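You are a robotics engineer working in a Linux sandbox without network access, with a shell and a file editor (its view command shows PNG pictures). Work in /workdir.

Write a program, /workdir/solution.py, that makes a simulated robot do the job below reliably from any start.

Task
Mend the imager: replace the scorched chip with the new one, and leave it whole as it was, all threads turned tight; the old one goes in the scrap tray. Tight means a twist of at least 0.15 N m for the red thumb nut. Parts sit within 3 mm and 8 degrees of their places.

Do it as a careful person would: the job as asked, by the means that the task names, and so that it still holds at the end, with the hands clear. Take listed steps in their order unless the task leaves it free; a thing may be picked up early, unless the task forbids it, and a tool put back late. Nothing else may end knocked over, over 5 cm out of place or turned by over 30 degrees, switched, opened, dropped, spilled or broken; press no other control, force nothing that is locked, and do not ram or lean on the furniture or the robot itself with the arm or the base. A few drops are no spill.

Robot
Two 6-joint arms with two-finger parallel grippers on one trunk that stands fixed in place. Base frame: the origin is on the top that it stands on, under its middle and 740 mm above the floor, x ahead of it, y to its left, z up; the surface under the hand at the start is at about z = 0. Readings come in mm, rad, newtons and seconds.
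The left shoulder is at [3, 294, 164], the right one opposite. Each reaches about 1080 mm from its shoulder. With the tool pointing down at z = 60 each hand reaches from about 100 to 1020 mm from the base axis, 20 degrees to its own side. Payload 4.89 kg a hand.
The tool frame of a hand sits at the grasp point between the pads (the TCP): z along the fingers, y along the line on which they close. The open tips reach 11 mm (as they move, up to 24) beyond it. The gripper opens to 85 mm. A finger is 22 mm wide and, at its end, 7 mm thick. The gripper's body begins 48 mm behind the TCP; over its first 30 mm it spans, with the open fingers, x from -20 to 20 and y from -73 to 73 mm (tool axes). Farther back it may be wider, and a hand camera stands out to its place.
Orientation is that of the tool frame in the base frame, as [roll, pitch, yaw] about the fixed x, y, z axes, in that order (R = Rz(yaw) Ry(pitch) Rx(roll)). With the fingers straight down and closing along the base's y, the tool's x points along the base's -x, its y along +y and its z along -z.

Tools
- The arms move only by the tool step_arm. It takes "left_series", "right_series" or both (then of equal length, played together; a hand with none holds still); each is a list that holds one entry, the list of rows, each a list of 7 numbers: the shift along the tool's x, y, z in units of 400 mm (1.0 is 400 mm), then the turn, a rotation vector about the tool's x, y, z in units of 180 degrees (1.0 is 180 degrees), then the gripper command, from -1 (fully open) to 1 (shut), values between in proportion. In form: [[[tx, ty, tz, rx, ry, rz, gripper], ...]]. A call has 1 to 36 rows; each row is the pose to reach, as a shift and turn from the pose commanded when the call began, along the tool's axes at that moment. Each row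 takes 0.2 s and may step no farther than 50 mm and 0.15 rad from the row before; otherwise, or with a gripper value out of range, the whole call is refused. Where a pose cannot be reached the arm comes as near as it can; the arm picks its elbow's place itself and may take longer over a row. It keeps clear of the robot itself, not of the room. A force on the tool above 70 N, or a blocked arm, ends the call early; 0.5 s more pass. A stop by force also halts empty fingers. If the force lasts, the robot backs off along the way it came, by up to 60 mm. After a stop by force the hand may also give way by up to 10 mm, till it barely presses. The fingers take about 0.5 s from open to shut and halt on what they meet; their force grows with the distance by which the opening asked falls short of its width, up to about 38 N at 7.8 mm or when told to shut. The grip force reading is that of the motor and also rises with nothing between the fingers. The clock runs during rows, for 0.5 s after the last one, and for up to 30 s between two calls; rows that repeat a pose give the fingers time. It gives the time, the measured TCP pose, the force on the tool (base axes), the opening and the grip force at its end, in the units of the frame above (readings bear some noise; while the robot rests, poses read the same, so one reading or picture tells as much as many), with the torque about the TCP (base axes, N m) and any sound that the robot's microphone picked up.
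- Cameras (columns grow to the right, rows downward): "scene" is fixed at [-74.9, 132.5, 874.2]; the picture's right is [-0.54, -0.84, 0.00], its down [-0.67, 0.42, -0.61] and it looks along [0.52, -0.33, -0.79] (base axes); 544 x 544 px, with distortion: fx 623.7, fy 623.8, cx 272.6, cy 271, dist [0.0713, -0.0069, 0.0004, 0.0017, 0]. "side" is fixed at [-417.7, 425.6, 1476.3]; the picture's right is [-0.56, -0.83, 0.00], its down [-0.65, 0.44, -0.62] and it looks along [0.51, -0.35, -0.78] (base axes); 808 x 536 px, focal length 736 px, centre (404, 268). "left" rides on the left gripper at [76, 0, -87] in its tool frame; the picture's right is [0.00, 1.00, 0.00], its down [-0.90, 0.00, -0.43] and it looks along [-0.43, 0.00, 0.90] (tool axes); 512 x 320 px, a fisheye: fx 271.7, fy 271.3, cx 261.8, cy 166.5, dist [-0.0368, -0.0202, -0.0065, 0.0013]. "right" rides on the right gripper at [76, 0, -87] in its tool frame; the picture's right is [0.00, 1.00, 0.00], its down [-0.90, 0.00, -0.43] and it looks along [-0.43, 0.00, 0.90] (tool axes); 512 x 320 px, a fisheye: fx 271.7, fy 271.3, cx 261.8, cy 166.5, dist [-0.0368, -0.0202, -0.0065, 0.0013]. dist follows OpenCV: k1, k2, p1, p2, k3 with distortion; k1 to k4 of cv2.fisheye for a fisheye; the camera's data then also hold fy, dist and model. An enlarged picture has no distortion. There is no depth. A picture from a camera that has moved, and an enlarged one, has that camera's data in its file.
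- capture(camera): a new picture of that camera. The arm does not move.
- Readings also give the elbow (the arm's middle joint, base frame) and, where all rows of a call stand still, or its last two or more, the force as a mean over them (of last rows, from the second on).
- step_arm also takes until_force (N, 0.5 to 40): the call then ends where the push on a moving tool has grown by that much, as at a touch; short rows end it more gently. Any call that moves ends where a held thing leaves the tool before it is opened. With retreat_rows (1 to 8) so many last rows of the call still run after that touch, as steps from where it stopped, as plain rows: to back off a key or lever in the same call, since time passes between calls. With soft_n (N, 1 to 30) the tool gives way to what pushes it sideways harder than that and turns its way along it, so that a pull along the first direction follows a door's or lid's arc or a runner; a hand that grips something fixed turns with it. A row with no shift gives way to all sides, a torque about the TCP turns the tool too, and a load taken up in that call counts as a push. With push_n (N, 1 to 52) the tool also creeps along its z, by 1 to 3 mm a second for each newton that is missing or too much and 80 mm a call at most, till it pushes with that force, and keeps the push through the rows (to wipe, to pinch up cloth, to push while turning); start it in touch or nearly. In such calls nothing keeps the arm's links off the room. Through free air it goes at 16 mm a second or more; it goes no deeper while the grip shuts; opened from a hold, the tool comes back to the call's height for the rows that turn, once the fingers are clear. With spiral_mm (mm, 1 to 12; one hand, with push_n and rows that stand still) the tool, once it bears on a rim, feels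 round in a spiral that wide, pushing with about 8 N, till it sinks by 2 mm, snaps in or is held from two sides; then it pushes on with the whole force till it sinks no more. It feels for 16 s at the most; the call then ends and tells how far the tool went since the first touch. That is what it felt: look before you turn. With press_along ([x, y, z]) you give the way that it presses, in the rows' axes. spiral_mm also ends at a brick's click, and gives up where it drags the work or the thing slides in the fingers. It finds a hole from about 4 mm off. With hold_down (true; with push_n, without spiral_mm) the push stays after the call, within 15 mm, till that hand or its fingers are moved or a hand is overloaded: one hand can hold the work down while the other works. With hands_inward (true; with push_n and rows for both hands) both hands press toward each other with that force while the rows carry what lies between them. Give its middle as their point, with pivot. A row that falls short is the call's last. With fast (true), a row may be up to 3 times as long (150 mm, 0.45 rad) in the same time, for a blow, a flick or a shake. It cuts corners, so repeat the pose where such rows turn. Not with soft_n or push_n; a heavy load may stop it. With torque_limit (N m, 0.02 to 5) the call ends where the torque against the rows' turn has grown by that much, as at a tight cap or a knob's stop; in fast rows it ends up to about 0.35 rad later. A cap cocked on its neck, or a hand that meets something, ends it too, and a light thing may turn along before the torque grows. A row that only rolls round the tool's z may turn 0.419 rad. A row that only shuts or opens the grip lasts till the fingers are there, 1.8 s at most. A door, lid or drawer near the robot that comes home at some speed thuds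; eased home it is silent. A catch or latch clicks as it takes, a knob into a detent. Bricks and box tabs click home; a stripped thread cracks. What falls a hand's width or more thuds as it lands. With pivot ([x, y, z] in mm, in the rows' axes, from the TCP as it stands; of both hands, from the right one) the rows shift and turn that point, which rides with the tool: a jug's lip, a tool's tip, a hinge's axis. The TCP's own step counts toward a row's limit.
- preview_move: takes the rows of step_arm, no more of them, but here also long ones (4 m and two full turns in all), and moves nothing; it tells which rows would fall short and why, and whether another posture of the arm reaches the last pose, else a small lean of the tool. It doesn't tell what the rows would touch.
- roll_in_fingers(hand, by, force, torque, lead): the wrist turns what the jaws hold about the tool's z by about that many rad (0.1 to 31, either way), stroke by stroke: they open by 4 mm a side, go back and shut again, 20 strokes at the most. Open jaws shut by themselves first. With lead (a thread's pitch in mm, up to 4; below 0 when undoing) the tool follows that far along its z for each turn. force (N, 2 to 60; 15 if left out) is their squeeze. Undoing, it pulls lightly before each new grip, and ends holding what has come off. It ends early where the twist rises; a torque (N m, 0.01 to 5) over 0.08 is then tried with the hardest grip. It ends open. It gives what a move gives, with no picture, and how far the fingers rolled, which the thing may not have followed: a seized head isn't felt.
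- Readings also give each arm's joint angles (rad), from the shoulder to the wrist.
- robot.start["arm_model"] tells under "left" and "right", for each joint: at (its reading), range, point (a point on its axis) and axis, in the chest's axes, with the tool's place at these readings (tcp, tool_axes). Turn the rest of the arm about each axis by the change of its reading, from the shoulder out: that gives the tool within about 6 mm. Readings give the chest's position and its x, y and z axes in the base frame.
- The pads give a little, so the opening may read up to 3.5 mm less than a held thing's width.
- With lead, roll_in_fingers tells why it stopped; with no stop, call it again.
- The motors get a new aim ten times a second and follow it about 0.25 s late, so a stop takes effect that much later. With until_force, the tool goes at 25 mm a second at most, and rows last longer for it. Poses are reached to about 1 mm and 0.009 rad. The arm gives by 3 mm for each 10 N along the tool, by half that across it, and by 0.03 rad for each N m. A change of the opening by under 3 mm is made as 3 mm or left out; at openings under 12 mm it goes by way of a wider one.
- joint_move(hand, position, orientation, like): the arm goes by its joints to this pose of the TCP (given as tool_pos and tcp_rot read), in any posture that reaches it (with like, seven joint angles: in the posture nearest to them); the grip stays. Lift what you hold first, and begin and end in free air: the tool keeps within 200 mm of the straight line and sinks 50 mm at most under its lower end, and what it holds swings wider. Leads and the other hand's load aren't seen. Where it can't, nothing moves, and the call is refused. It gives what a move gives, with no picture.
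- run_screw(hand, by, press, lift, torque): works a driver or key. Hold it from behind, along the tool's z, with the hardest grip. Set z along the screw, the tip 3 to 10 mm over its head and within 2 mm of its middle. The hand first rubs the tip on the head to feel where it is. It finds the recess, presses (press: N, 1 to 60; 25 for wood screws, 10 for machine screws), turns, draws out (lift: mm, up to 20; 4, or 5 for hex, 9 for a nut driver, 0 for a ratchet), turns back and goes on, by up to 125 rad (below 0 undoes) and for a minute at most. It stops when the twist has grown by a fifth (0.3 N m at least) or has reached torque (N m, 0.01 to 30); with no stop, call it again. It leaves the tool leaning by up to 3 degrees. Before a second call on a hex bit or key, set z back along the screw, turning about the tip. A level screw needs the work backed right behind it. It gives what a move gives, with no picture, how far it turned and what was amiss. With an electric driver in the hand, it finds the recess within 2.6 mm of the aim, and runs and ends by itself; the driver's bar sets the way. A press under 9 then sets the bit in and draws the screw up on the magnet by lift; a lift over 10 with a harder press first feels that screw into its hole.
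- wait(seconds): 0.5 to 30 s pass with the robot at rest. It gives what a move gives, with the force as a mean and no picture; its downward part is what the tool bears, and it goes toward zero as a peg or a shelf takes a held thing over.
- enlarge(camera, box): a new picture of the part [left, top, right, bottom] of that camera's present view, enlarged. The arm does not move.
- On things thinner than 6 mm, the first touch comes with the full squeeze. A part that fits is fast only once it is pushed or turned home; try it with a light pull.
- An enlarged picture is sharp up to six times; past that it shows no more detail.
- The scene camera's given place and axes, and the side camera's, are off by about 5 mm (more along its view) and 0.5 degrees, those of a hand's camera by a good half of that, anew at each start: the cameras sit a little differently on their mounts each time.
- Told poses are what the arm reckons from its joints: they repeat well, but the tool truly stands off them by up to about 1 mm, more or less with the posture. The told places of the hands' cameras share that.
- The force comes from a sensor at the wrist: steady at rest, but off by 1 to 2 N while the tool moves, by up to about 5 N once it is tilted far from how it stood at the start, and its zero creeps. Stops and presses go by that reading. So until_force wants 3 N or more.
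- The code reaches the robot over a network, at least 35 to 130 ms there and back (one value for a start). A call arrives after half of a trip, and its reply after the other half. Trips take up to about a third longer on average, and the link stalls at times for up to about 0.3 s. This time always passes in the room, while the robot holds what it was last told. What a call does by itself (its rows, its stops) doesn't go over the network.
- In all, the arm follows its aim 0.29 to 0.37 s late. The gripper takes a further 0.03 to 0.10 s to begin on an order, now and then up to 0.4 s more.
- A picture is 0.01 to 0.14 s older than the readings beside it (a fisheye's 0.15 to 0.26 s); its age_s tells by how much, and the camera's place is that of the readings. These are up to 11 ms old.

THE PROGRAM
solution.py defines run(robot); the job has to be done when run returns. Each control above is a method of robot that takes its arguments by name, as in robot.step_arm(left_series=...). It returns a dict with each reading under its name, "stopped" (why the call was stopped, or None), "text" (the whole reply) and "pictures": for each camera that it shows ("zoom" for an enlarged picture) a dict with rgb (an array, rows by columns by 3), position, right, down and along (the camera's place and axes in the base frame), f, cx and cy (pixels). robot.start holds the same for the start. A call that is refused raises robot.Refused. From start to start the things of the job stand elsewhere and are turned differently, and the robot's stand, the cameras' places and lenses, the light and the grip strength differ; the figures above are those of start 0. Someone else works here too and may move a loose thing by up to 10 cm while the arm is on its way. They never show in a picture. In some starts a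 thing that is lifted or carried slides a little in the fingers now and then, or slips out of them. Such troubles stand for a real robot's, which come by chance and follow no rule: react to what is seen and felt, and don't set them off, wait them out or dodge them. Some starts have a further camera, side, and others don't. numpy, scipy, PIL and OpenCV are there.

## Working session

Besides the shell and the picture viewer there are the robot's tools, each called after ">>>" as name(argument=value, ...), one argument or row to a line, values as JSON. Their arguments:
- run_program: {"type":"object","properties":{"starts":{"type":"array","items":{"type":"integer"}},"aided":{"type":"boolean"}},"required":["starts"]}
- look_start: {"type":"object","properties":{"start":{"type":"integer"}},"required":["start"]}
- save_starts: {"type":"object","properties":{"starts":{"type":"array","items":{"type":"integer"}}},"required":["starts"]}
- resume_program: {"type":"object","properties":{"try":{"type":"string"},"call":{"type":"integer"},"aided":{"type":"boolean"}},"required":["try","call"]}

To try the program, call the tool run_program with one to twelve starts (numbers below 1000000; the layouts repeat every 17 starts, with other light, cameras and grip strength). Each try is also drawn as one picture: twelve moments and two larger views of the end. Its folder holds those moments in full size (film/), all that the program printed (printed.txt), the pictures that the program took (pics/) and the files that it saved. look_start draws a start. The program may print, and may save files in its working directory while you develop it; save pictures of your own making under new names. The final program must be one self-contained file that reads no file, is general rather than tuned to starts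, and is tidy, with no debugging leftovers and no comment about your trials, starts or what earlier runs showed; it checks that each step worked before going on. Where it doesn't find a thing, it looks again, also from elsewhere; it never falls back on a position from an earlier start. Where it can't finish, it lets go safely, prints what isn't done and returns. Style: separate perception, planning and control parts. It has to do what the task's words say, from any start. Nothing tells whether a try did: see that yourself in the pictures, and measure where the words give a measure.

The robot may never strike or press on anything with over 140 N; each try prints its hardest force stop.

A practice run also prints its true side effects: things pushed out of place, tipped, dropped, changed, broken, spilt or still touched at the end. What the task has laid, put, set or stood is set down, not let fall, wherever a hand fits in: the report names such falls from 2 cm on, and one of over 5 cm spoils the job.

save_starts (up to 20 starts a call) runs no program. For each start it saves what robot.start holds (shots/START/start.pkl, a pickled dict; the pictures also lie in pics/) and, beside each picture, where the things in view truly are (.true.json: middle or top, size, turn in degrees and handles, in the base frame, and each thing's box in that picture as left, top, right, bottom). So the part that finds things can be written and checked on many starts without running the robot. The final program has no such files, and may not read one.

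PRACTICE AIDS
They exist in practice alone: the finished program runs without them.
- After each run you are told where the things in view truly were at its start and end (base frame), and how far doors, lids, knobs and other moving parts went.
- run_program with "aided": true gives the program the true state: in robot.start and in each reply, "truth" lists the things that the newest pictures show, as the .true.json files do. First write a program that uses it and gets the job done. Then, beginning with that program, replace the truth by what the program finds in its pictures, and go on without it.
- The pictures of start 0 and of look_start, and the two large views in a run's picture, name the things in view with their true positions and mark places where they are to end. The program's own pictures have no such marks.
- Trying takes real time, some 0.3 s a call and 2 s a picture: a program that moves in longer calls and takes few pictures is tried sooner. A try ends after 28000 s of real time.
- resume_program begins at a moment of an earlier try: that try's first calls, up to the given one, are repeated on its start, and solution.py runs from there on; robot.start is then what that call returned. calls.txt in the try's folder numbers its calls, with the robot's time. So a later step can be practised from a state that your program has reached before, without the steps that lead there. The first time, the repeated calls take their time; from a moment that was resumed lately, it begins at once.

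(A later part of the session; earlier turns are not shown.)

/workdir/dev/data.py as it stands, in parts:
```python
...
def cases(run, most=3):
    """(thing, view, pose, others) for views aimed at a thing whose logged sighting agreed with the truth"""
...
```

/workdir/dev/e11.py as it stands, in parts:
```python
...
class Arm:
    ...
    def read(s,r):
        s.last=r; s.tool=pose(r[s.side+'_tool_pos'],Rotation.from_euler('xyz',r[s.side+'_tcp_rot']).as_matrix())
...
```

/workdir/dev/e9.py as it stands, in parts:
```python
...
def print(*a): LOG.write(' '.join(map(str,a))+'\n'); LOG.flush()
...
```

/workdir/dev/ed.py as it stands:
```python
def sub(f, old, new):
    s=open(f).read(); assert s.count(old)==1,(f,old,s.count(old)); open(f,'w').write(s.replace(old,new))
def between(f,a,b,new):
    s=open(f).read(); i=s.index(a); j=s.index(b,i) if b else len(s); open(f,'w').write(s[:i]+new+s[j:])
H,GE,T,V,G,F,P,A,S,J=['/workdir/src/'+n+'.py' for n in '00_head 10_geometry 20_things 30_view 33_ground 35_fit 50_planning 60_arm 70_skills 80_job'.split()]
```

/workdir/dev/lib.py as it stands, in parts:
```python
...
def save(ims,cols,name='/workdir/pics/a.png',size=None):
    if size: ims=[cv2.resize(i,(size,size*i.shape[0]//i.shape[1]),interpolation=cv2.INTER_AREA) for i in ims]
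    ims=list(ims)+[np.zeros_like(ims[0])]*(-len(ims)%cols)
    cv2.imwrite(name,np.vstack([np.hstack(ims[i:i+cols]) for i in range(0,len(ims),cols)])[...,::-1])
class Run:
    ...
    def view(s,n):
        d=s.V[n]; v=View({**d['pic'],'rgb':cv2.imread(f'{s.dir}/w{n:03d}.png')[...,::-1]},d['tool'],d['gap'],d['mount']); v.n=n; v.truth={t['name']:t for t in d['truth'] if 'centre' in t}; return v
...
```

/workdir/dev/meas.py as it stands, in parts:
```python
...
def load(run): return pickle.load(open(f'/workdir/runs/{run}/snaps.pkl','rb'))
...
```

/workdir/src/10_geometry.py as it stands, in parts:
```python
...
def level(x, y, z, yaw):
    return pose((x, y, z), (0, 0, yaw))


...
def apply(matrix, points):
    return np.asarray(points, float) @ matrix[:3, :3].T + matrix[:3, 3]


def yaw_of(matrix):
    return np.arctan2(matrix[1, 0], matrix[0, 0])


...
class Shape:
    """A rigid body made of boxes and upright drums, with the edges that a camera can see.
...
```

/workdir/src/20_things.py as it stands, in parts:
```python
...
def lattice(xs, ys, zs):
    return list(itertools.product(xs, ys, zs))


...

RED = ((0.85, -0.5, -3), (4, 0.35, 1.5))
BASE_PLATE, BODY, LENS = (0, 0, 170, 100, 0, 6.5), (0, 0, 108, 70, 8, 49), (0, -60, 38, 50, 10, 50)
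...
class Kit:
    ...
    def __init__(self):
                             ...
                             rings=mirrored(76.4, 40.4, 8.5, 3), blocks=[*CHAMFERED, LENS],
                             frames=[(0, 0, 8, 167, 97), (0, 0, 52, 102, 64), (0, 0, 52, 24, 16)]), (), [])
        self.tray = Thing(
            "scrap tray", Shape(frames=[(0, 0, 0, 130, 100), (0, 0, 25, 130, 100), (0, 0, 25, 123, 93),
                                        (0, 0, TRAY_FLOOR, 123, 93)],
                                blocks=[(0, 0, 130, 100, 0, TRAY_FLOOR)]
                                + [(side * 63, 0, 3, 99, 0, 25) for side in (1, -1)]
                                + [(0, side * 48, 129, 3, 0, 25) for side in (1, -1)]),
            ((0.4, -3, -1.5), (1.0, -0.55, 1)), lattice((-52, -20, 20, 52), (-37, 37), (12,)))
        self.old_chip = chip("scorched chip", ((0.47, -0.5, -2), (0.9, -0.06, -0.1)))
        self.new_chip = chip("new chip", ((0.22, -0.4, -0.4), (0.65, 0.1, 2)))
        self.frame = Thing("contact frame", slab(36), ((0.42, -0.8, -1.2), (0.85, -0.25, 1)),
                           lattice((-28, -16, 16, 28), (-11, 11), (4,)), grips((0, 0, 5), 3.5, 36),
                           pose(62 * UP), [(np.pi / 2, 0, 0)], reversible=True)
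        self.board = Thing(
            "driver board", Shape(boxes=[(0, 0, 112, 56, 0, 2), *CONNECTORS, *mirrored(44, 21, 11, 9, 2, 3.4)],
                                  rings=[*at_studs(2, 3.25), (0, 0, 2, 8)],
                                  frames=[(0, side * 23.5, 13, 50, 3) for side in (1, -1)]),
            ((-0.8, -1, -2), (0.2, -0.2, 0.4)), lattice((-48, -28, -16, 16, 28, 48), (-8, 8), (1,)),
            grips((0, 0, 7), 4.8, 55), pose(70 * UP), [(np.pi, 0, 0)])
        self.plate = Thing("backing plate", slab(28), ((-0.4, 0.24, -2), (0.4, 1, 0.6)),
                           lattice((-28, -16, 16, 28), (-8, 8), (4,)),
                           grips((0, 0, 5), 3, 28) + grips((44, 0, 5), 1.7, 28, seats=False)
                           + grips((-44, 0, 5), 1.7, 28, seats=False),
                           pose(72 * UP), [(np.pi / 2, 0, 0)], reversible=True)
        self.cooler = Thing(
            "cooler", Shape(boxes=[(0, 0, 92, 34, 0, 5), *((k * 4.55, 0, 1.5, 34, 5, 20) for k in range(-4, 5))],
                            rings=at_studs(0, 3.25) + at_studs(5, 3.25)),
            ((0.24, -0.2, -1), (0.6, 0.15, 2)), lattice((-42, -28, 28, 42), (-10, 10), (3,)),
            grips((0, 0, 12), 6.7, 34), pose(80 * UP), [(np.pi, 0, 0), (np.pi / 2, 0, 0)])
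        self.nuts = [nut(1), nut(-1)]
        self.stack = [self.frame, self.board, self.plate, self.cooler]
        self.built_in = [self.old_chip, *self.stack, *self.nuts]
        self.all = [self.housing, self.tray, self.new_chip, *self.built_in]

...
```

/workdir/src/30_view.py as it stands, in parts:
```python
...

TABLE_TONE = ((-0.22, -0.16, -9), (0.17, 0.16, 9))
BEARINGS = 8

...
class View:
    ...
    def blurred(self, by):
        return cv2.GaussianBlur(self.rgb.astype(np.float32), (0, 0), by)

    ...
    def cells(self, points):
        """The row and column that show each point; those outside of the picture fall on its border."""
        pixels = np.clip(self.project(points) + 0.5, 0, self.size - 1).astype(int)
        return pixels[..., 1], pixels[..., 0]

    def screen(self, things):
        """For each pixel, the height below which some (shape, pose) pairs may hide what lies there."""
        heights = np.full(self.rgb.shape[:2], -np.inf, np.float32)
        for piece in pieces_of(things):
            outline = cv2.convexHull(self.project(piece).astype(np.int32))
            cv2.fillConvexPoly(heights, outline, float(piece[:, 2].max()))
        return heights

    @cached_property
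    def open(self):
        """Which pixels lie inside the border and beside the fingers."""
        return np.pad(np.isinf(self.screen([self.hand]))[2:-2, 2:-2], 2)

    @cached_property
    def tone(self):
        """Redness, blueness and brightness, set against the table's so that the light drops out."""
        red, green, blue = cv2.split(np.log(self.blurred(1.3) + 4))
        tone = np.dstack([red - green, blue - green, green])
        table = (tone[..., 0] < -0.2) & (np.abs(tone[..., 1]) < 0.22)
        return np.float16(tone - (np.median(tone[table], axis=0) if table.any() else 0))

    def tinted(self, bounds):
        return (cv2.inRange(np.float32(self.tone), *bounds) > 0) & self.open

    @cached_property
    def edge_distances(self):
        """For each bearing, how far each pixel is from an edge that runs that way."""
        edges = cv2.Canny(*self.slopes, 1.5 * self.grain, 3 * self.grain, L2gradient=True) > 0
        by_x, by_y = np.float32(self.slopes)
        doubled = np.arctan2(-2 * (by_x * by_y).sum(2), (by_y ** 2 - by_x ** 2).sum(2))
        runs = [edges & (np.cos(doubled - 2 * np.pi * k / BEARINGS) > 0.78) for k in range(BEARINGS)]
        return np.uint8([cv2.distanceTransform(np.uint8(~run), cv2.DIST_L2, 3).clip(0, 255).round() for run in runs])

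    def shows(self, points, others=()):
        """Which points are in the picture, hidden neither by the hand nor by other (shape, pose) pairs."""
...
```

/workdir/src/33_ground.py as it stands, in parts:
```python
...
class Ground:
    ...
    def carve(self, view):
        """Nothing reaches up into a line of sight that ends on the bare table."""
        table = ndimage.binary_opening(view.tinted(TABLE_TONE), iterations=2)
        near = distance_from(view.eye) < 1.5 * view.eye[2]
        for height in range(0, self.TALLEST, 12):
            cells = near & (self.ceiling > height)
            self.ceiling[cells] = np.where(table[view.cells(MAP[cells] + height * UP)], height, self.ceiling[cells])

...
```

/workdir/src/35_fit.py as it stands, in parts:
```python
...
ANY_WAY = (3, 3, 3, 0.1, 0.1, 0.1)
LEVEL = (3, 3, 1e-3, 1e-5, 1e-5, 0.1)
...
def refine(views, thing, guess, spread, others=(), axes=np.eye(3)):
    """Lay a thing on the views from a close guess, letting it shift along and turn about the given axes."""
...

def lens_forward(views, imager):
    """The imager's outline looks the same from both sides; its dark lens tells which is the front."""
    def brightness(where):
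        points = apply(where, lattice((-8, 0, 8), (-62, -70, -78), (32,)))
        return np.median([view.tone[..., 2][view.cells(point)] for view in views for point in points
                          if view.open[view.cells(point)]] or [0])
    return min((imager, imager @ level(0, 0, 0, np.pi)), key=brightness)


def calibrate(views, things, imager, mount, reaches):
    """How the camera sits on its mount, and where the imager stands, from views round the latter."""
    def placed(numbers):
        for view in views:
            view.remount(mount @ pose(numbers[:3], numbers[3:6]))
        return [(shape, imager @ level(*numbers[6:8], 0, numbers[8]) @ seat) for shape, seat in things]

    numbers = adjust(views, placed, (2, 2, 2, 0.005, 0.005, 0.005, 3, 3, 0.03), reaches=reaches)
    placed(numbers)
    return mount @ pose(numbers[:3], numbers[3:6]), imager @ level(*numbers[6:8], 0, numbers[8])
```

```bash
cd /workdir; cat dev/data.py; echo ------; cat dev/t2.py; echo -----; ls runs; ls dev; cat runs/025_start12/log.txt | cut -c1-200 | head -70
```

```text
exec(open('/workdir/dev/lib.py').read())
import re
NAMES={'thumb nut':'red thumb nut','cooler':'finned chip cooler','driver board':'chip driver board'}
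def cases(run, most=3):
    """(thing, view, pose, others) for views aimed at a thing whose logged sighting agreed with the truth"""
    R=Run(run); seen={}
    for l in open(R.dir+'/log.txt'):
        m=re.search(r'examine -> ([a-z ]+) w(\d+) \[(\S+) (\S+) (\S+) yaw (\S+) tilt (\S+?)\] m (\S+) err \[(.*?)\]',l)
        if not m or m[7].endswith('v') or float(m[7])>4: continue
        if max(abs(float(x)) for x in m[9].split())>2: continue
        n=int(m[2]); k=R.kit(n); where=level(*map(float,m.groups()[2:5]),np.radians(float(m[6])))
        th=min([t for t in k.all if t.name==m[1]],key=lambda t: 0 if t.pose is None else t.apart(t.pose,where))
        key=(m[1],where[2,3]>20); seen[key]=seen.get(key,0)+1
        if seen[key]<=most: yield th,R.view(n),where,k.placed(th)
------
exec(open('/workdir/dev/data.py').read())
rows={}
for run in sys.argv[1:]:
    for th,v,where,others in cases(run,2):
        s=refine([v],th,where,ANY_WAY if th.grips else LEVEL,others); pts=apply(s.pose,th.skin); pts=pts[v.shows(pts,others)]
        tone=np.median(np.float32(v.tone[v.cells(pts)]),0) if len(pts) else np.zeros(3)
        rows.setdefault(th.name,[]).append(f"{run[9:]}:a{agreement([v],th.shape,s.pose,others):.2f} t{tint([v],th,s.pose,others):.1f} {tone[0]:.2f},{tone[1]:.2f},{tone[2]:.1f}")
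k=Kit()
for n,r in rows.items(): print(n,[t.tone for t in k.all if t.name==n][0],'\n  ',' | '.join(r))
-----
002_start0
003_start0
004_start0
005_start0
006_start0
007_start10
007_start12
007_start14
007_start2
008_start1
008_start103
008_start120
008_start137
008_start154
008_start171
008_start18
008_start188
008_start35
008_start52
008_start69
008_start86
009_start0
010_start0
010_start4
011_start0
011_start15
011_start4
012_start0
012_start1
012_start10
012_start13
012_start2
012_start3
012_start4
012_start5
012_start6
012_start7
012_start8
012_start9
013_start0
014_start0
015_start0
015_start1
016_start1
017_start10
017_start14
017_start15
017_start2
017_start3
017_start5
018_start11
018_start12
018_start13
018_start16
018_start17
018_start18
018_start3
018_start4
018_start6
018_start7
018_start8
018_start9
019_start3
020_start3
021_start11
021_start12
021_start13
021_start16
021_start17
021_start18
021_start3
021_start4
021_start6
021_start7
021_start8
021_start9
022_start6
023_start16
024_start16
025_start11
025_start12
025_start16
025_start18
025_start4
025_start6
025_start7
base.py
colours.py
data.py
dims.py
dims2.py
dims3.py
dims4.py
e1.py
e10.py
e11.py
e2.py
e3.py
e4.py
e5.py
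e6.py
e7.py
e8.py
e9.py
ed.py
exp1.py
exp2.py
lib.py
meas.py
show.py
summ.py
t1.py
t2.py
t3.py
t_carve.py
t_false.py
t_mem.py
t_moved.py
t_survey.py
tmp.py
util.py
wrap.py
   0.0 == 0 look over the table call 0
  24.7 search -> imager w[0, 1, 2, 3] [242.1 -182.1 -0.0 yaw 135 tilt 0.0] 0.74 
  24.7 calibrate -> [0.8 0.1 0.9] [-0.0008  0.0009 -0.0002] [242.1 -182.6 0.0 yaw 135 tilt 0.0] 
  46.8 calibrate -> [ 0.8 -0.4  0.5] [-0.0028  0.0011  0.0008] [241.8 -182.5 0.0 yaw 135 tilt 0.0] 
  46.8 search -> scrap tray w[0, 1, 2, 3, 4, 5, 6, 7] [448.4 -307.5 -0.0 yaw -45 tilt 0.0] 0.19 cpu 4.5
  63.6 look_past -> w8 wall 145 
  73.3  search -> scrap tray w[9, 10] [449.0 -307.5 -0.0 yaw -45 tilt 0.0] 0.38 
  79.4  search -> scrap tray w[9, 10, 11] [449.0 -307.5 -0.0 yaw 135 tilt 0.0] 0.40 
  79.4 examine -> scrap tray w11 [449.0 -307.5 -0.0 yaw 135 tilt 0.0] m 0.40 err [-0.   0.5 -0.5] T yaw -45.0 tilt 0 cpu 4.8
  92.7 search -> scrap tray w[12, 13, 14] [449.0 -308.2 -0.0 yaw 135 tilt 0.0] 0.45 
 101.0  search -> scrap tray w[15, 16] [448.8 -307.4 -0.0 yaw 135 tilt 0.0] 0.37 
 107.2  search -> scrap tray w[15, 16, 17] [448.9 -307.5 -0.0 yaw -45 tilt 0.0] 0.40 
 107.2 examine -> scrap tray w17 [448.9 -307.5 -0.0 yaw 135 tilt 0.0] m 0.40 err [-0.1  0.5 -0.5] T yaw -45.0 tilt 0 cpu 4.7
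 116.2  search -> scrap tray w[18, 19] [449.0 -307.7 -0.0 yaw 135 tilt 0.0] 0.45 
 122.6  search -> scrap tray w[18, 19, 20] [449.0 -307.6 -0.0 yaw 135 tilt 0.0] 0.36 
 122.6 examine -> scrap tray w20 [449.0 -307.6 -0.0 yaw 135 tilt 0.0] m 0.36 err [-0.   0.4 -0.5] T yaw -45.0 tilt 0 cpu 4.4
 131.7  search -> scrap tray w[21, 22] [449.4 -307.8 -0.0 yaw -45 tilt 0.0] 0.44 
 137.6  search -> scrap tray w[21, 22, 23] [449.3 -307.8 -0.0 yaw -45 tilt 0.0] 0.44 
 137.6 examine -> scrap tray w23 [449.3 -307.8 -0.0 yaw -45 tilt 0.0] m 0.44 err [ 0.3  0.2 -0.5] T yaw -45.0 tilt 0 cpu 4.4
 146.5  search -> scrap tray w[24, 25] [449.1 -307.6 -0.0 yaw -45 tilt 0.0] 0.44 
 152.8  search -> scrap tray w[24, 25, 26] [449.1 -307.6 -0.0 yaw 135 tilt 0.0] 0.40 
 152.8 examine -> scrap tray w26 [449.1 -307.6 -0.0 yaw 135 tilt 0.0] m 0.40 err [ 0.1  0.4 -0.5] T yaw -45.0 tilt 0 cpu 4.1
 152.8 search -> scrap tray w[0, 1, 2, 3, 4, 5, 6, 7] [446.8 -310.1 -0.0 yaw 135 tilt 0.0] 0.19 cpu 4.2
 165.2  search -> scrap tray w[27, 28] [446.6 -309.9 0.0 yaw 135 tilt 0.0] 0.36 
 171.3  search -> scrap tray w[27, 28, 29] [449.1 -307.6 -0.0 yaw 135 tilt 0.0] 0.41 
 171.3 examine -> scrap tray w29 [449.1 -307.6 -0.0 yaw 135 tilt 0.0] m 0.41 err [ 0.1  0.4 -0.5] T yaw -45.0 tilt 0 cpu 4.6
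 180.3  search -> scrap tray w[30, 31] [448.8 -307.6 -0.0 yaw -45 tilt 0.0] 0.45 
 186.3  search -> scrap tray w[30, 31, 32] [448.9 -307.5 -0.0 yaw 135 tilt 0.0] 0.36 
 186.3 examine -> scrap tray w32 [448.9 -307.5 -0.0 yaw 135 tilt 0.0] m 0.36 err [-0.1  0.5 -0.5] T yaw -45.0 tilt 0 cpu 4.2
 195.3  search -> scrap tray w[33, 34] [444.8 -312.1 0.0 yaw -45 tilt 0.0] 0.37 
 201.2  search -> scrap tray w[33, 34, 35] [449.2 -307.7 -0.0 yaw -45 tilt 0.0] 0.42 
 201.2 examine -> scrap tray w35 [449.2 -307.7 -0.0 yaw -45 tilt 0.0] m 0.42 err [ 0.2  0.3 -0.5] T yaw -45.0 tilt 0 cpu 4.3
 210.1  search -> scrap tray w[36, 37] [449.0 -307.6 -0.0 yaw -45 tilt 0.0] 0.44 
 216.0  search -> scrap tray w[36, 37, 38] [449.1 -307.6 -0.0 yaw -45 tilt 0.0] 0.40 
 216.0 examine -> scrap tray w38 [449.1 -307.6 -0.0 yaw -45 tilt 0.0] m 0.40 err [ 0.1  0.4 -0.5] T yaw -45.0 tilt 0 cpu 4.3
 233.3 search -> scrap tray w[39, 40, 41, 42] [449.0 -307.9 -0.0 yaw -45 tilt 0.0] 0.29 
 244.6  search -> scrap tray w[43, 44] [449.0 -307.6 -0.0 yaw -45 tilt 0.0] 0.37 
 250.3  search -> scrap tray w[43, 44, 45] [449.0 -307.6 -0.0 yaw -45 tilt 0.0] 0.36 
 250.3 examine -> scrap tray w45 [449.0 -307.6 -0.0 yaw -45 tilt 0.0] m 0.36 err [ 0.   0.4 -0.5] T yaw -45.0 tilt 0 cpu 4.1
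 258.7  search -> scrap tray w[46, 47] [448.9 -307.4 0.0 yaw -45 tilt 0.0] 0.29 
 264.8  search -> scrap tray w[46, 47, 48] [448.9 -307.4 -0.0 yaw -45 tilt 0.0] 0.36 
 264.8 examine -> scrap tray w48 [448.9 -307.4 -0.0 yaw -45 tilt 0.0] m 0.36 err [-0.1  0.6 -0.5] T yaw -45.0 tilt 0 cpu 4.3
 273.8  search -> scrap tray w[49, 50] [447.4 -306.0 -0.0 yaw -45 tilt 0.0] 0.45 
 279.7  search -> scrap tray w[49, 50, 51] [449.3 -307.8 -0.0 yaw -45 tilt 0.0] 0.44 
 279.7 examine -> scrap tray w51 [449.3 -307.8 -0.0 yaw -45 tilt 0.0] m 0.44 err [ 0.3  0.2 -0.5] T yaw -45.0 tilt 0 cpu 4.1
 288.4  search -> scrap tray w[52, 53] [448.9 -307.5 -0.0 yaw 135 tilt 0.0] 0.38 
 294.4  search -> scrap tray w[52, 53, 54] [448.9 -307.6 -0.0 yaw 135 tilt 0.0] 0.40 
 294.4 examine -> scrap tray w54 [448.9 -307.6 -0.0 yaw 135 tilt 0.0] m 0.40 err [-0.1  0.4 -0.5] T yaw -45.0 tilt 0 cpu 4.1
 313.9 search -> scrap tray w[55, 56, 57, 58] [449.3 -307.4 0.0 yaw -46 tilt 0.0] 0.30 
 325.2  search -> scrap tray w[59, 60] [451.4 -310.2 -0.0 yaw 135 tilt 0.0] 0.42 
 334.2  search -> scrap tray w[59, 60, 61] [448.9 -307.7 -0.0 yaw -45 tilt 0.0] 0.37 
 334.2 examine -> scrap tray w61 [448.9 -307.7 -0.0 yaw -45 tilt 0.0] m 0.37 err [-0.1  0.3 -0.5] T yaw -45.0 tilt 0 cpu 3.8
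 342.5  search -> scrap tray w[62, 63] [449.1 -307.6 -0.0 yaw -45 tilt 0.0] 0.42 
 348.3  search -> scrap tray w[62, 63, 64] [449.1 -307.7 -0.0 yaw 135 tilt 0.0] 0.45 
 348.3 examine -> scrap tray w64 [449.1 -307.7 -0.0 yaw 135 tilt 0.0] m 0.45 err [ 0.1  0.3 -0.5] T yaw -45.0 tilt 0 cpu 3.8
 356.8  search -> scrap tray w[65, 66] [448.8 -307.8 -0.0 yaw 135 tilt 0.0] 0.45 
 362.8  search -> scrap tray w[65, 66, 67] [448.9 -307.7 -0.0 yaw -45 tilt 0.0] 0.40 
 362.8 examine -> scrap tray w67 [448.8 -307.7 -0.0 yaw -45 tilt 0.0] m 0.40 err [-0.2  0.3 -0.5] T yaw -45.0 tilt 0 cpu 4.3
 371.6  search -> scrap tray w[68, 69] [448.9 -307.4 -0.0 yaw 135 tilt 0.0] 0.29 
 377.4  search -> scrap tray w[68, 69, 70] [449.0 -307.5 -0.0 yaw -45 tilt 0.0] 0.35 
 377.4 examine -> scrap tray w70 [449.0 -307.5 -0.0 yaw -45 tilt 0.0] m 0.35 err [ 0.   0.5 -0.5] T yaw -45.0 tilt 0 cpu 3.7
 377.4 search -> new chip w[0, 1, 2, 3, 4, 5, 6, 7] [234.4 -338.2 0.0 yaw -101 tilt 1.8] 0.63 
 389.5  search -> new chip w[71, 72] [234.4 -338.3 0.6 yaw -101 tilt 4.1] 0.65 
 394.9  search -> new chip w[71, 72, 73] [233.7 -338.3 10.3 yaw 79 tilt 4.1v] 0.70 
 394.9 examine -> new chip w73 [233.7 -338.3 10.3 yaw 79 tilt 4.1v] m 0.70 err [ 0.  -0.3  0.5] T yaw -101.0 tilt 0 
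 394.9 == 1 take off the thumb nut call 215
 403.9  search -> thumb nut w[74, 75] [215.4 -155.7 85.3 yaw -148 tilt 1.3] 0.61 
 409.3  search -> thumb nut w[74, 75, 76] [215.6 -155.9 84.9 yaw -99 tilt 0.9] 0.62 
 409.3 examine -> thumb nut w76 [215.4 -156.3 84.8 yaw 135 tilt 0.3] m 0.63 err [-0.5 -0.3 -0.2] T yaw -45.0 tilt 0 
 485.9  pull -> 6.1 z 134.5 
```

```bash
cd /workdir; cat > dev/tmp.py <<'E'
exec(open('/workdir/dev/lib.py').read())
R=Run('025_start12'); ims=[]
for n in (0,1,4,9,71,74):
    v=R.view(n); ims.append(v.rgb)
R2=Run('025_start7')
ims2=[]
for n in (0,1,4,9,12,14): ims2.append(R2.view(n).rgb)
save(ims+ims2,6,size=300)
print(ims[0].shape, [np.median(i.reshape(-1,3),0) for i in ims], [np.median(i.reshape(-1,3),0) for i in ims2])
E
python3 dev/tmp.py
```

```text
(512, 512, 3) [array([15., 31., 32.]), array([12., 25., 26.]), array([10., 21., 22.]), array([12., 24., 21.]), array([11., 29., 29.]), array([ 7., 17., 21.])] [array([ 93., 139., 134.]), array([ 93., 136., 133.]), array([ 80., 119., 116.]), array([ 81., 126., 125.]), array([ 78., 118., 116.]), array([ 90., 130., 127.])]
```

View /workdir/pics/a.png

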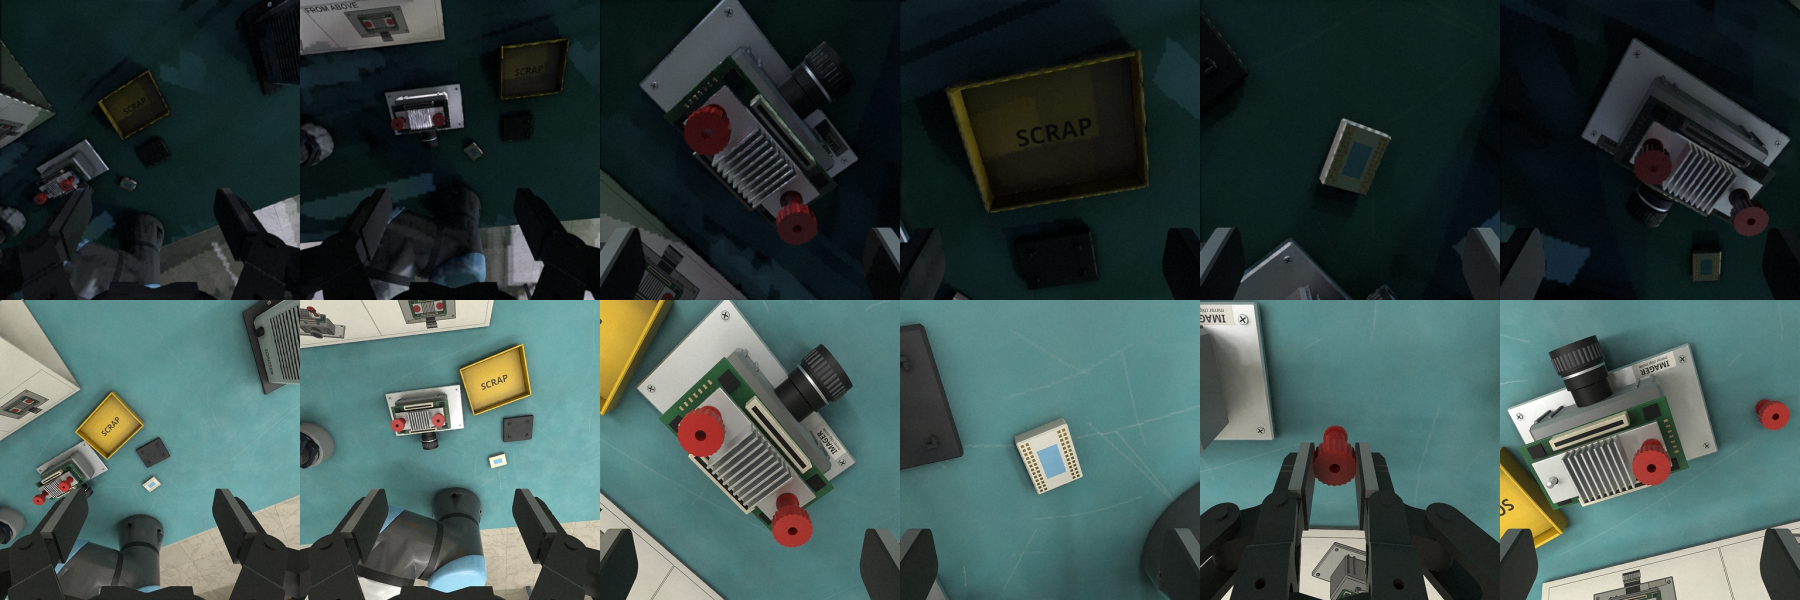

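```bash
cd /workdir; cat > dev/t4.py <<'E'
exec(open('/workdir/dev/data.py').read())
def tone(v,off):
    r,g,b=cv2.split(np.log(v.blurred(1.3)+off)); t=np.dstack([r-g,b-g,g]); tb=(t[...,0]<-0.18)&(np.abs(t[...,1])<0.22); m=np.median(t[tb],0); return t-m,m
data=[]
for run in sys.argv[1:]:
    try: cs=list(cases(run,3))
    except Exception as e: print(run,e); continue
    for th,v,where,others in cs:
        s=refine([v],th,where,ANY_WAY if th.grips else LEVEL,others); pts=apply(s.pose,th.skin); pts=pts[v.shows(pts,others)]
        if len(pts):
            b=v.blurred(1.3); _,m=tone(v,14); tb=np.exp([m[0]+m[2],m[2],m[1]+m[2]])-14
            data.append((run,th.name,b[v.cells(pts)],tb,where[2,3]))
pickle.dump(data,open('/workdir/dev/tones.pkl','wb'))
E
time python3 dev/t4.py 025_start12 021_start12 018_start12 025_start4 025_start6 025_start7 025_start11 025_start16 025_start18 021_start3 021_start8 021_start9 021_start13 021_start17 017_start10 017_start14 017_start15 017_start2 017_start5
cat > dev/t5.py <<'E'
import pickle,numpy as np,sys
D=pickle.load(open('/workdir/dev/tones.pkl','rb'))
def T(c,off): l=np.log(c+off); return np.stack([l[...,0]-l[...,1],l[...,2]-l[...,1],l[...,1]],-1)
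for off in map(float,sys.argv[1:]):
    print('offset',off)
    for dark in (0,1):
        t=np.array([T(d[3],off) for d in D if ('start12' in d[0])==dark]); print(' table',dark,np.percentile(t,[0,50,100],axis=0).T.round(2).tolist())
    for n in sorted({d[1] for d in D}):
        for dark in (0,1):
            t=[T(d[2],off)-T(d[3],off) for d in D if d[1]==n and ('start12' in d[0])==dark]
            if t: print(f' {n:14s}',dark,len(t),np.percentile(np.vstack(t),[5,50,95],axis=0).T.round(2).tolist())
E
python3 dev/t5.py 4 14
```

```text
offset 4.0
 table 0 [[-0.45, -0.39, -0.32], [-0.07, 0.01, 0.06], [3.87, 4.73, 5.13]]
 table 1 [[-0.8, -0.71, -0.56], [-0.03, 0.03, 0.19], [3.03, 3.35, 3.78]]
 backing plate  0 65 [[0.07, 0.12, 0.24], [0.35, 0.45, 0.49], [-0.53, -0.42, -0.21]]
 backing plate  1 5 [[0.28, 0.39, 0.48], [0.2, 0.37, 0.47], [-0.32, -0.07, 0.32]]
 contact frame  0 64 [[0.56, 0.6, 0.63], [-0.69, -0.55, -0.45], [0.01, 0.16, 0.3]]
 cooler         0 64 [[0.37, 0.4, 0.42], [-0.06, -0.03, 0.01], [0.13, 0.32, 0.68]]
 cooler         1 3 [[0.53, 0.6, 0.65], [-0.05, 0.02, 0.08], [0.97, 1.11, 1.42]]
 driver board   0 63 [[-0.27, -0.15, 0.15], [-0.48, -0.41, -0.2], [-0.46, -0.33, -0.03]]
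 driver board   1 6 [[0.07, 0.28, 0.55], [-0.38, -0.21, 0.06], [-0.43, -0.03, 0.27]]
 new chip       0 49 [[0.41, 0.45, 0.52], [-0.37, -0.14, -0.08], [-0.03, 0.41, 0.57]]
 scorched chip  0 32 [[0.58, 0.63, 0.68], [-0.5, -0.27, -0.14], [-0.9, -0.68, -0.42]]
 scrap tray     0 48 [[0.58, 0.63, 0.66], [-1.29, -0.92, -0.58], [-0.47, -0.09, 0.13]]
 scrap tray     1 3 [[0.66, 0.76, 0.86], [-0.94, -0.39, -0.15], [-0.72, -0.34, 0.18]]
 thumb nut      0 94 [[1.04, 1.49, 1.59], [-0.12, -0.09, -0.02], [-0.96, -0.83, -0.33]]
 thumb nut      1 4 [[1.29, 1.39, 1.74], [-0.14, 0.06, 0.16], [-0.31, -0.15, 0.09]]
offset 14.0
 table 0 [[-0.4, -0.35, -0.26], [-0.06, 0.01, 0.06], [4.06, 4.82, 5.19]]
 table 1 [[-0.54, -0.49, -0.38], [-0.03, 0.03, 0.14], [3.42, 3.65, 3.98]]
 backing plate  0 65 [[0.08, 0.12, 0.22], [0.32, 0.41, 0.44], [-0.48, -0.38, -0.17]]
 backing plate  1 5 [[0.17, 0.25, 0.34], [0.15, 0.3, 0.37], [-0.24, -0.05, 0.23]]
 contact frame  0 64 [[0.52, 0.55, 0.57], [-0.62, -0.5, -0.41], [0.01, 0.14, 0.27]]
 cooler         0 64 [[0.31, 0.36, 0.38], [-0.05, -0.03, 0.0], [0.12, 0.29, 0.61]]
 cooler         1 3 [[0.32, 0.41, 0.43], [-0.03, 0.02, 0.08], [0.82, 0.92, 1.18]]
 driver board   0 63 [[-0.2, -0.1, 0.14], [-0.4, -0.35, -0.18], [-0.41, -0.3, -0.03]]
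 driver board   1 6 [[0.04, 0.19, 0.41], [-0.27, -0.15, 0.05], [-0.33, -0.02, 0.2]]
 new chip       0 49 [[0.37, 0.41, 0.47], [-0.33, -0.13, -0.07], [-0.02, 0.38, 0.53]]
 scorched chip  0 32 [[0.51, 0.56, 0.59], [-0.38, -0.22, -0.12], [-0.79, -0.6, -0.37]]
 scrap tray     0 48 [[0.52, 0.57, 0.6], [-1.07, -0.79, -0.52], [-0.42, -0.08, 0.12]]
 scrap tray     1 3 [[0.47, 0.51, 0.58], [-0.61, -0.27, -0.1], [-0.48, -0.25, 0.14]]
 thumb nut      0 94 [[0.96, 1.33, 1.4], [-0.1, -0.08, -0.02], [-0.84, -0.73, -0.3]]
 thumb nut      1 4 [[0.86, 0.97, 1.25], [-0.1, 0.04, 0.11], [-0.22, -0.1, 0.06]]
real	0m47.255s
user	0m46.637s
sys	0m0.717s
```

>>> save_starts(
  starts=[300,301,302,303,304,305,306,307,308,309,310,311,312,313,314,315,316,317,318,319],
)

```text
shots/300: start.pkl, pics/000_scene.true.json, pics/000_right.true.json, pics/000_left.true.json, pics/000_side.true.json
shots/301: start.pkl, pics/000_scene.true.json, pics/000_right.true.json, pics/000_left.true.json, pics/000_side.true.json
shots/302: start.pkl, pics/000_scene.true.json, pics/000_right.true.json, pics/000_left.true.json, pics/000_side.true.json
shots/303: start.pkl, pics/000_scene.true.json, pics/000_right.true.json, pics/000_left.true.json, pics/000_side.true.json
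shots/304: start.pkl, pics/000_scene.true.json, pics/000_right.true.json, pics/000_left.true.json, pics/000_side.true.json
shots/305: start.pkl, pics/000_scene.true.json, pics/000_right.true.json, pics/000_left.true.json, pics/000_side.true.json
shots/306: start.pkl, pics/000_scene.true.json, pics/000_right.true.json, pics/000_left.true.json, pics/000_side.true.json
shots/307: start.pkl, pics/000_scene.true.json, pics/000_right.true.json, pics/000_left.true.json, pics/000_side.true.json
shots/308: start.pkl, pics/000_scene.true.json, pics/000_right.true.json, pics/000_left.true.json, pics/000_side.true.json
shots/309: start.pkl, pics/000_scene.true.json, pics/000_right.true.json, pics/000_left.true.json, pics/000_side.true.json
shots/310: start.pkl, pics/000_scene.true.json, pics/000_right.true.json, pics/000_left.true.json, pics/000_side.true.json
start 311: the simulator could not run this start; take another
shots/312: start.pkl, pics/000_scene.true.json, pics/000_right.true.json, pics/000_left.true.json, pics/000_side.true.json
shots/313: start.pkl, pics/000_scene.true.json, pics/000_right.true.json, pics/000_left.true.json, pics/000_side.true.json
shots/314: start.pkl, pics/000_scene.true.json, pics/000_right.true.json, pics/000_left.true.json, pics/000_side.true.json
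shots/315: start.pkl, pics/000_scene.true.json, pics/000_right.true.json, pics/000_left.true.json, pics/000_side.true.json
shots/316: start.pkl, pics/000_scene.true.json, pics/000_right.true.json, pics/000_left.true.json, pics/000_side.true.json
shots/317: start.pkl, pics/000_scene.true.json, pics/000_right.true.json, pics/000_left.true.json, pics/000_side.true.json
shots/318: start.pkl, pics/000_scene.true.json, pics/000_right.true.json, pics/000_left.true.json, pics/000_side.true.json
shots/319: start.pkl, pics/000_scene.true.json, pics/000_right.true.json, pics/000_left.true.json, pics/000_side.true.json
```

>>> save_starts(
  starts=[320,321,322,323,324,325,326,327,328,329,330,331,332,333,334,335,336,337,338,339],
)

```text
shots/320: start.pkl, pics/000_scene.true.json, pics/000_right.true.json, pics/000_left.true.json, pics/000_side.true.json
shots/321: start.pkl, pics/000_scene.true.json, pics/000_right.true.json, pics/000_left.true.json, pics/000_side.true.json
shots/322: start.pkl, pics/000_scene.true.json, pics/000_right.true.json, pics/000_left.true.json, pics/000_side.true.json
shots/323: start.pkl, pics/000_scene.true.json, pics/000_right.true.json, pics/000_left.true.json, pics/000_side.true.json
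shots/324: start.pkl, pics/000_scene.true.json, pics/000_right.true.json, pics/000_left.true.json, pics/000_side.true.json
shots/325: start.pkl, pics/000_scene.true.json, pics/000_right.true.json, pics/000_left.true.json, pics/000_side.true.json
shots/326: start.pkl, pics/000_scene.true.json, pics/000_right.true.json, pics/000_left.true.json, pics/000_side.true.json
shots/327: start.pkl, pics/000_scene.true.json, pics/000_right.true.json, pics/000_left.true.json, pics/000_side.true.json
shots/328: start.pkl, pics/000_scene.true.json, pics/000_right.true.json, pics/000_left.true.json, pics/000_side.true.json
shots/329: start.pkl, pics/000_scene.true.json, pics/000_right.true.json, pics/000_left.true.json, pics/000_side.true.json
shots/330: start.pkl, pics/000_scene.true.json, pics/000_right.true.json, pics/000_left.true.json, pics/000_side.true.json
shots/331: start.pkl, pics/000_scene.true.json, pics/000_right.true.json, pics/000_left.true.json, pics/000_side.true.json
shots/332: start.pkl, pics/000_scene.true.json, pics/000_right.true.json, pics/000_left.true.json, pics/000_side.true.json
shots/333: start.pkl, pics/000_scene.true.json, pics/000_right.true.json, pics/000_left.true.json, pics/000_side.true.json
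shots/334: start.pkl, pics/000_scene.true.json, pics/000_right.true.json, pics/000_left.true.json, pics/000_side.true.json
shots/335: start.pkl, pics/000_scene.true.json, pics/000_right.true.json, pics/000_left.true.json, pics/000_side.true.json
shots/336: start.pkl, pics/000_scene.true.json, pics/000_right.true.json, pics/000_left.true.json, pics/000_side.true.json
shots/337: start.pkl, pics/000_scene.true.json, pics/000_right.true.json, pics/000_left.true.json, pics/000_side.true.json
shots/338: start.pkl, pics/000_scene.true.json, pics/000_right.true.json, pics/000_left.true.json, pics/000_side.true.json
shots/339: start.pkl, pics/000_scene.true.json, pics/000_right.true.json, pics/000_left.true.json, pics/000_side.true.json
```

>>> save_starts(
  starts=[340,341,342,343,344,345,346,347,348,349,350,351,352,353,354,355,356,357,358,359],
)

```text
shots/340: start.pkl, pics/000_scene.true.json, pics/000_right.true.json, pics/000_left.true.json, pics/000_side.true.json
shots/341: start.pkl, pics/000_scene.true.json, pics/000_right.true.json, pics/000_left.true.json, pics/000_side.true.json
shots/342: start.pkl, pics/000_scene.true.json, pics/000_right.true.json, pics/000_left.true.json, pics/000_side.true.json
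shots/343: start.pkl, pics/000_scene.true.json, pics/000_right.true.json, pics/000_left.true.json, pics/000_side.true.json
shots/344: start.pkl, pics/000_scene.true.json, pics/000_right.true.json, pics/000_left.true.json, pics/000_side.true.json
shots/345: start.pkl, pics/000_scene.true.json, pics/000_right.true.json, pics/000_left.true.json, pics/000_side.true.json
shots/346: start.pkl, pics/000_scene.true.json, pics/000_right.true.json, pics/000_left.true.json, pics/000_side.true.json
shots/347: start.pkl, pics/000_scene.true.json, pics/000_right.true.json, pics/000_left.true.json, pics/000_side.true.json
shots/348: start.pkl, pics/000_scene.true.json, pics/000_right.true.json, pics/000_left.true.json, pics/000_side.true.json
shots/349: start.pkl, pics/000_scene.true.json, pics/000_right.true.json, pics/000_left.true.json, pics/000_side.true.json
shots/350: start.pkl, pics/000_scene.true.json, pics/000_right.true.json, pics/000_left.true.json, pics/000_side.true.json
shots/351: start.pkl, pics/000_scene.true.json, pics/000_right.true.json, pics/000_left.true.json, pics/000_side.true.json
shots/352: start.pkl, pics/000_scene.true.json, pics/000_right.true.json, pics/000_left.true.json, pics/000_side.true.json
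shots/353: start.pkl, pics/000_scene.true.json, pics/000_right.true.json, pics/000_left.true.json, pics/000_side.true.json
shots/354: start.pkl, pics/000_scene.true.json, pics/000_right.true.json, pics/000_left.true.json, pics/000_side.true.json
shots/355: start.pkl, pics/000_scene.true.json, pics/000_right.true.json, pics/000_left.true.json, pics/000_side.true.json
shots/356: start.pkl, pics/000_scene.true.json, pics/000_right.true.json, pics/000_left.true.json, pics/000_side.true.json
shots/357: start.pkl, pics/000_scene.true.json, pics/000_right.true.json, pics/000_left.true.json, pics/000_side.true.json
shots/358: start.pkl, pics/000_scene.true.json, pics/000_right.true.json, pics/000_left.true.json, pics/000_side.true.json
shots/359: start.pkl, pics/000_scene.true.json, pics/000_right.true.json, pics/000_left.true.json, pics/000_side.true.json
```

```bash
cd /workdir; cat > dev/t_light.py <<'E'
import glob,cv2,numpy as np,os
rows=[]
for d in glob.glob('/workdir/shots/*'):
    f=d+'/pics/000_right.png'
    if not os.path.exists(f): continue
    im=cv2.imread(f)[...,::-1].astype(np.float32); l=np.log(cv2.GaussianBlur(im,(0,0),1.3)+14)
    t=np.dstack([l[...,0]-l[...,1],l[...,2]-l[...,1],l[...,1]]); m=(t[...,0]<-0.15)&(abs(t[...,1])<0.25)
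    rows.append((int(d.split('/')[-1]),*np.median(t[m],0),m.mean()))
rows.sort(key=lambda r:r[3])
print(len(rows)); 
for r in rows[:12]+rows[-3:]: print(r[0],np.round(r[1:],2))
a=np.array(rows)
for k in (1,2): print(k,[(int(r[0]),round(r[k],2)) for r in a[np.argsort(a[:,k])][[0,1,2,-3,-2,-1]]])
E
python3 dev/t_light.py
```

```text
116
12 [-0.51  0.    3.78  0.55]
221 [-0.25 -0.11  4.08  0.42]
337 [-0.34 -0.08  4.12  0.42]
10 [-0.3  -0.05  4.16  0.39]
303 [-0.31 -0.08  4.2   0.53]
331 [-0.3  -0.08  4.21  0.45]
313 [-0.24 -0.06  4.21  0.4 ]
343 [-0.34 -0.04  4.26  0.56]
210 [-0.37 -0.03  4.32  0.47]
306 [-0.26 -0.08  4.34  0.44]
316 [-0.31 -0.07  4.34  0.36]
325 [-0.35 -0.06  4.35  0.51]
309 [-0.33 -0.02  5.21  0.55]
14 [-0.35  0.04  5.24  0.46]
334 [-0.37  0.02  5.27  0.48]
1 [(12, np.float64(-0.51)), (225, np.float64(-0.44)), (235, np.float64(-0.44)), (306, np.float64(-0.26)), (221, np.float64(-0.25)), (313, np.float64(-0.24))]
2 [(221, np.float64(-0.11)), (306, np.float64(-0.08)), (337, np.float64(-0.08)), (319, np.float64(0.07)), (312, np.float64(0.07)), (215, np.float64(0.07))]
```

```bash
cd /workdir; cp -r src /tmp/src_before_tone; cat > dev/tmp.py <<'E'
exec(open('/workdir/dev/ed.py').read())
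sub(V,"TABLE_TONE = ((-0.22, -0.16, -9), (0.17, 0.16, 9))\n","TABLE_TONE = ((-0.2, -0.15, -9), (0.155, 0.145, 9))\nGREY = 0.37  # the redness of grey, set against the table's\n")
between(V,"    @cached_property\n    def tone(self):","    @cached_property\n    def edge_distances",'''    @cached_property
    def tones(self):
        """Redness, blueness and brightness, set against the table's so that the light drops out.

        In dim light their sheen washes out the things' colours, so these are also given deepened.
        """
        red, green, blue = cv2.split(np.log(self.blurred(1.3) + 14))
        tone = np.dstack([red - green, blue - green, green])
        table = (tone[..., 0] < -0.15) & (np.abs(tone[..., 1]) < 0.25)
        light = np.median(tone[table] if table.any() else tone.reshape(-1, 3), axis=0)
        tone, dimness = tone - light, np.clip(1.3 * (4.4 - light[2]), 0, 1.2)
        deepened = [tone + dimness * (tone * (1, 1, 0) - (GREY, 0, 0.5))] if dimness else []
        return np.float16([tone, *deepened])

    def tinted(self, bounds, deepened=True):
        within = [cv2.inRange(np.float32(tone), *bounds) for tone in self.tones[:1 + deepened]]
        return np.any(within, axis=0) & self.open

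''')
sub(G,"view.tinted(TABLE_TONE)","view.tinted(TABLE_TONE, deepened=False)")
sub(T,"RED = ((0.85, -0.5, -3), (4, 0.35, 1.5))","RED = ((0.76, -0.45, -3), (4, 0.3, 1.5))")
sub(T,"((0.4, -3, -1.5), (1.0, -0.55, 1))","((0.36, -3, -1.4), (0.9, -0.48, 1))")
sub(T,"((0.47, -0.5, -2), (0.9, -0.06, -0.1))","((0.42, -0.42, -2), (0.8, -0.05, -0.08))")
sub(T,"((0.22, -0.4, -0.4), (0.65, 0.1, 2))","((0.2, -0.36, -0.36), (0.58, 0.09, 2))")
sub(T,"((0.42, -0.8, -1.2), (0.85, -0.25, 1))","((0.38, -0.72, -1.1), (0.77, -0.22, 1))")
sub(T,"((-0.8, -1, -2), (0.2, -0.2, 0.4))","((-0.7, -0.9, -2), (0.19, -0.17, 0.4))")
sub(T,"((-0.4, 0.24, -2), (0.4, 1, 0.6))","((-0.36, 0.21, -2), (0.36, 0.9, 0.6))")
sub(T,"((0.24, -0.2, -1), (0.6, 0.15, 2))","((0.21, -0.18, -0.9), (0.54, 0.14, 2))")
between(F,"def lens_forward","def calibrate",'''def lens_forward(views, imager):
    """The imager's outline looks the same from both sides; the front is where the dark lens covers the base plate."""
    body = Shape(boxes=[BODY, (0, 0, 112, 56, 70, 83)])

    def brightness(where):
        points = apply(where, lattice(range(-9, 10, 3), (-39, -43, -47), (8,)))
        return np.mean([*np.concatenate([view.tones[0, ..., 2][view.cells(points[view.shows(points, [(body, where)])])]
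                                         for view in views])] or [0], dtype=float)
    return min((imager, imager @ level(0, 0, 0, np.pi)), key=brightness)


''')
E
python3 dev/tmp.py
cat > dev/t_lens.py <<'E'
exec(open('/workdir/dev/lib.py').read())
body = Shape(boxes=[BODY, (0, 0, 112, 56, 70, 83)])
for run in sorted(glob.glob('/workdir/runs/02[15]_*')+glob.glob('/workdir/runs/017_*')):
    try: R=Run(run.split('/')[-1]); im=R.V[8]['poses'][0]
    except Exception: continue
    if yaw_of(im)>0: im=im@level(0,0,0,np.pi)
    out=[]
    for ns in (range(4),range(8)):
        views=[R.view(n) for n in ns]
        for where in (im,im@level(0,0,0,np.pi)):
            points = apply(where, lattice(range(-9, 10, 3), (-39, -43, -47), (8,)))
            b=np.concatenate([view.tones[0, ..., 2][view.cells(points[view.shows(points, [(body, where)])])] for view in views])
            out.append(f"{np.mean(b,dtype=float):.2f}({len(b)})")
    print(run[-11:],out)
E
python3 dev/t_lens.py 2>&1 | tail -30
```

```text
017_start10 ['-0.48(21)', '0.10(77)', '-0.58(63)', '0.17(98)']
017_start14 ['-1.11(21)', '-0.26(77)', '-1.11(63)', '-0.19(98)']
017_start15 ['-1.00(63)', '-0.23(42)', '-0.99(105)', '-0.13(63)']
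/017_start2 ['-1.04(56)', '-0.17(63)', '-1.08(98)', '-0.13(84)']
/017_start5 ['-0.97(21)', '-0.21(77)', '-1.09(63)', '-0.15(98)']
021_start11 ['-0.95(21)', '-0.23(77)', '-1.12(63)', '-0.14(119)']
021_start13 ['-0.97(21)', '-0.14(77)', '-1.14(63)', '-0.09(119)']
021_start16 ['-0.93(21)', '-0.18(77)', '-1.06(63)', '-0.10(119)']
021_start17 ['-0.96(63)', '-0.20(42)', '-0.99(105)', '-0.13(84)']
/021_start3 ['-0.95(21)', '-0.20(77)', '-1.12(63)', '-0.14(119)']
/021_start4 ['-1.00(63)', '-0.21(42)', '-1.00(105)', '-0.12(84)']
/021_start6 ['-0.93(56)', '-0.15(63)', '-1.03(98)', '-0.10(105)']
/021_start8 ['-0.89(21)', '-0.14(77)', '-1.06(63)', '-0.09(119)']
/021_start9 ['-0.87(21)', '-0.17(77)', '-1.10(63)', '-0.12(119)']
025_start11 ['-0.92(21)', '-0.22(77)', '-1.11(63)', '-0.14(119)']
025_start12 ['-0.31(21)', '0.67(77)', '-0.31(63)', '0.75(119)']
025_start16 ['-0.92(21)', '-0.18(77)', '-1.05(63)', '-0.10(119)']
025_start18 ['-1.01(21)', '-0.23(77)', '-1.05(63)', '-0.16(119)']
/025_start4 ['-0.98(63)', '-0.22(42)', '-0.98(105)', '-0.12(84)']
/025_start6 ['-0.93(56)', '-0.15(63)', '-1.03(98)', '-0.10(105)']
/025_start7 ['-0.96(21)', '-0.15(77)', '-1.11(63)', '-0.09(119)']
```

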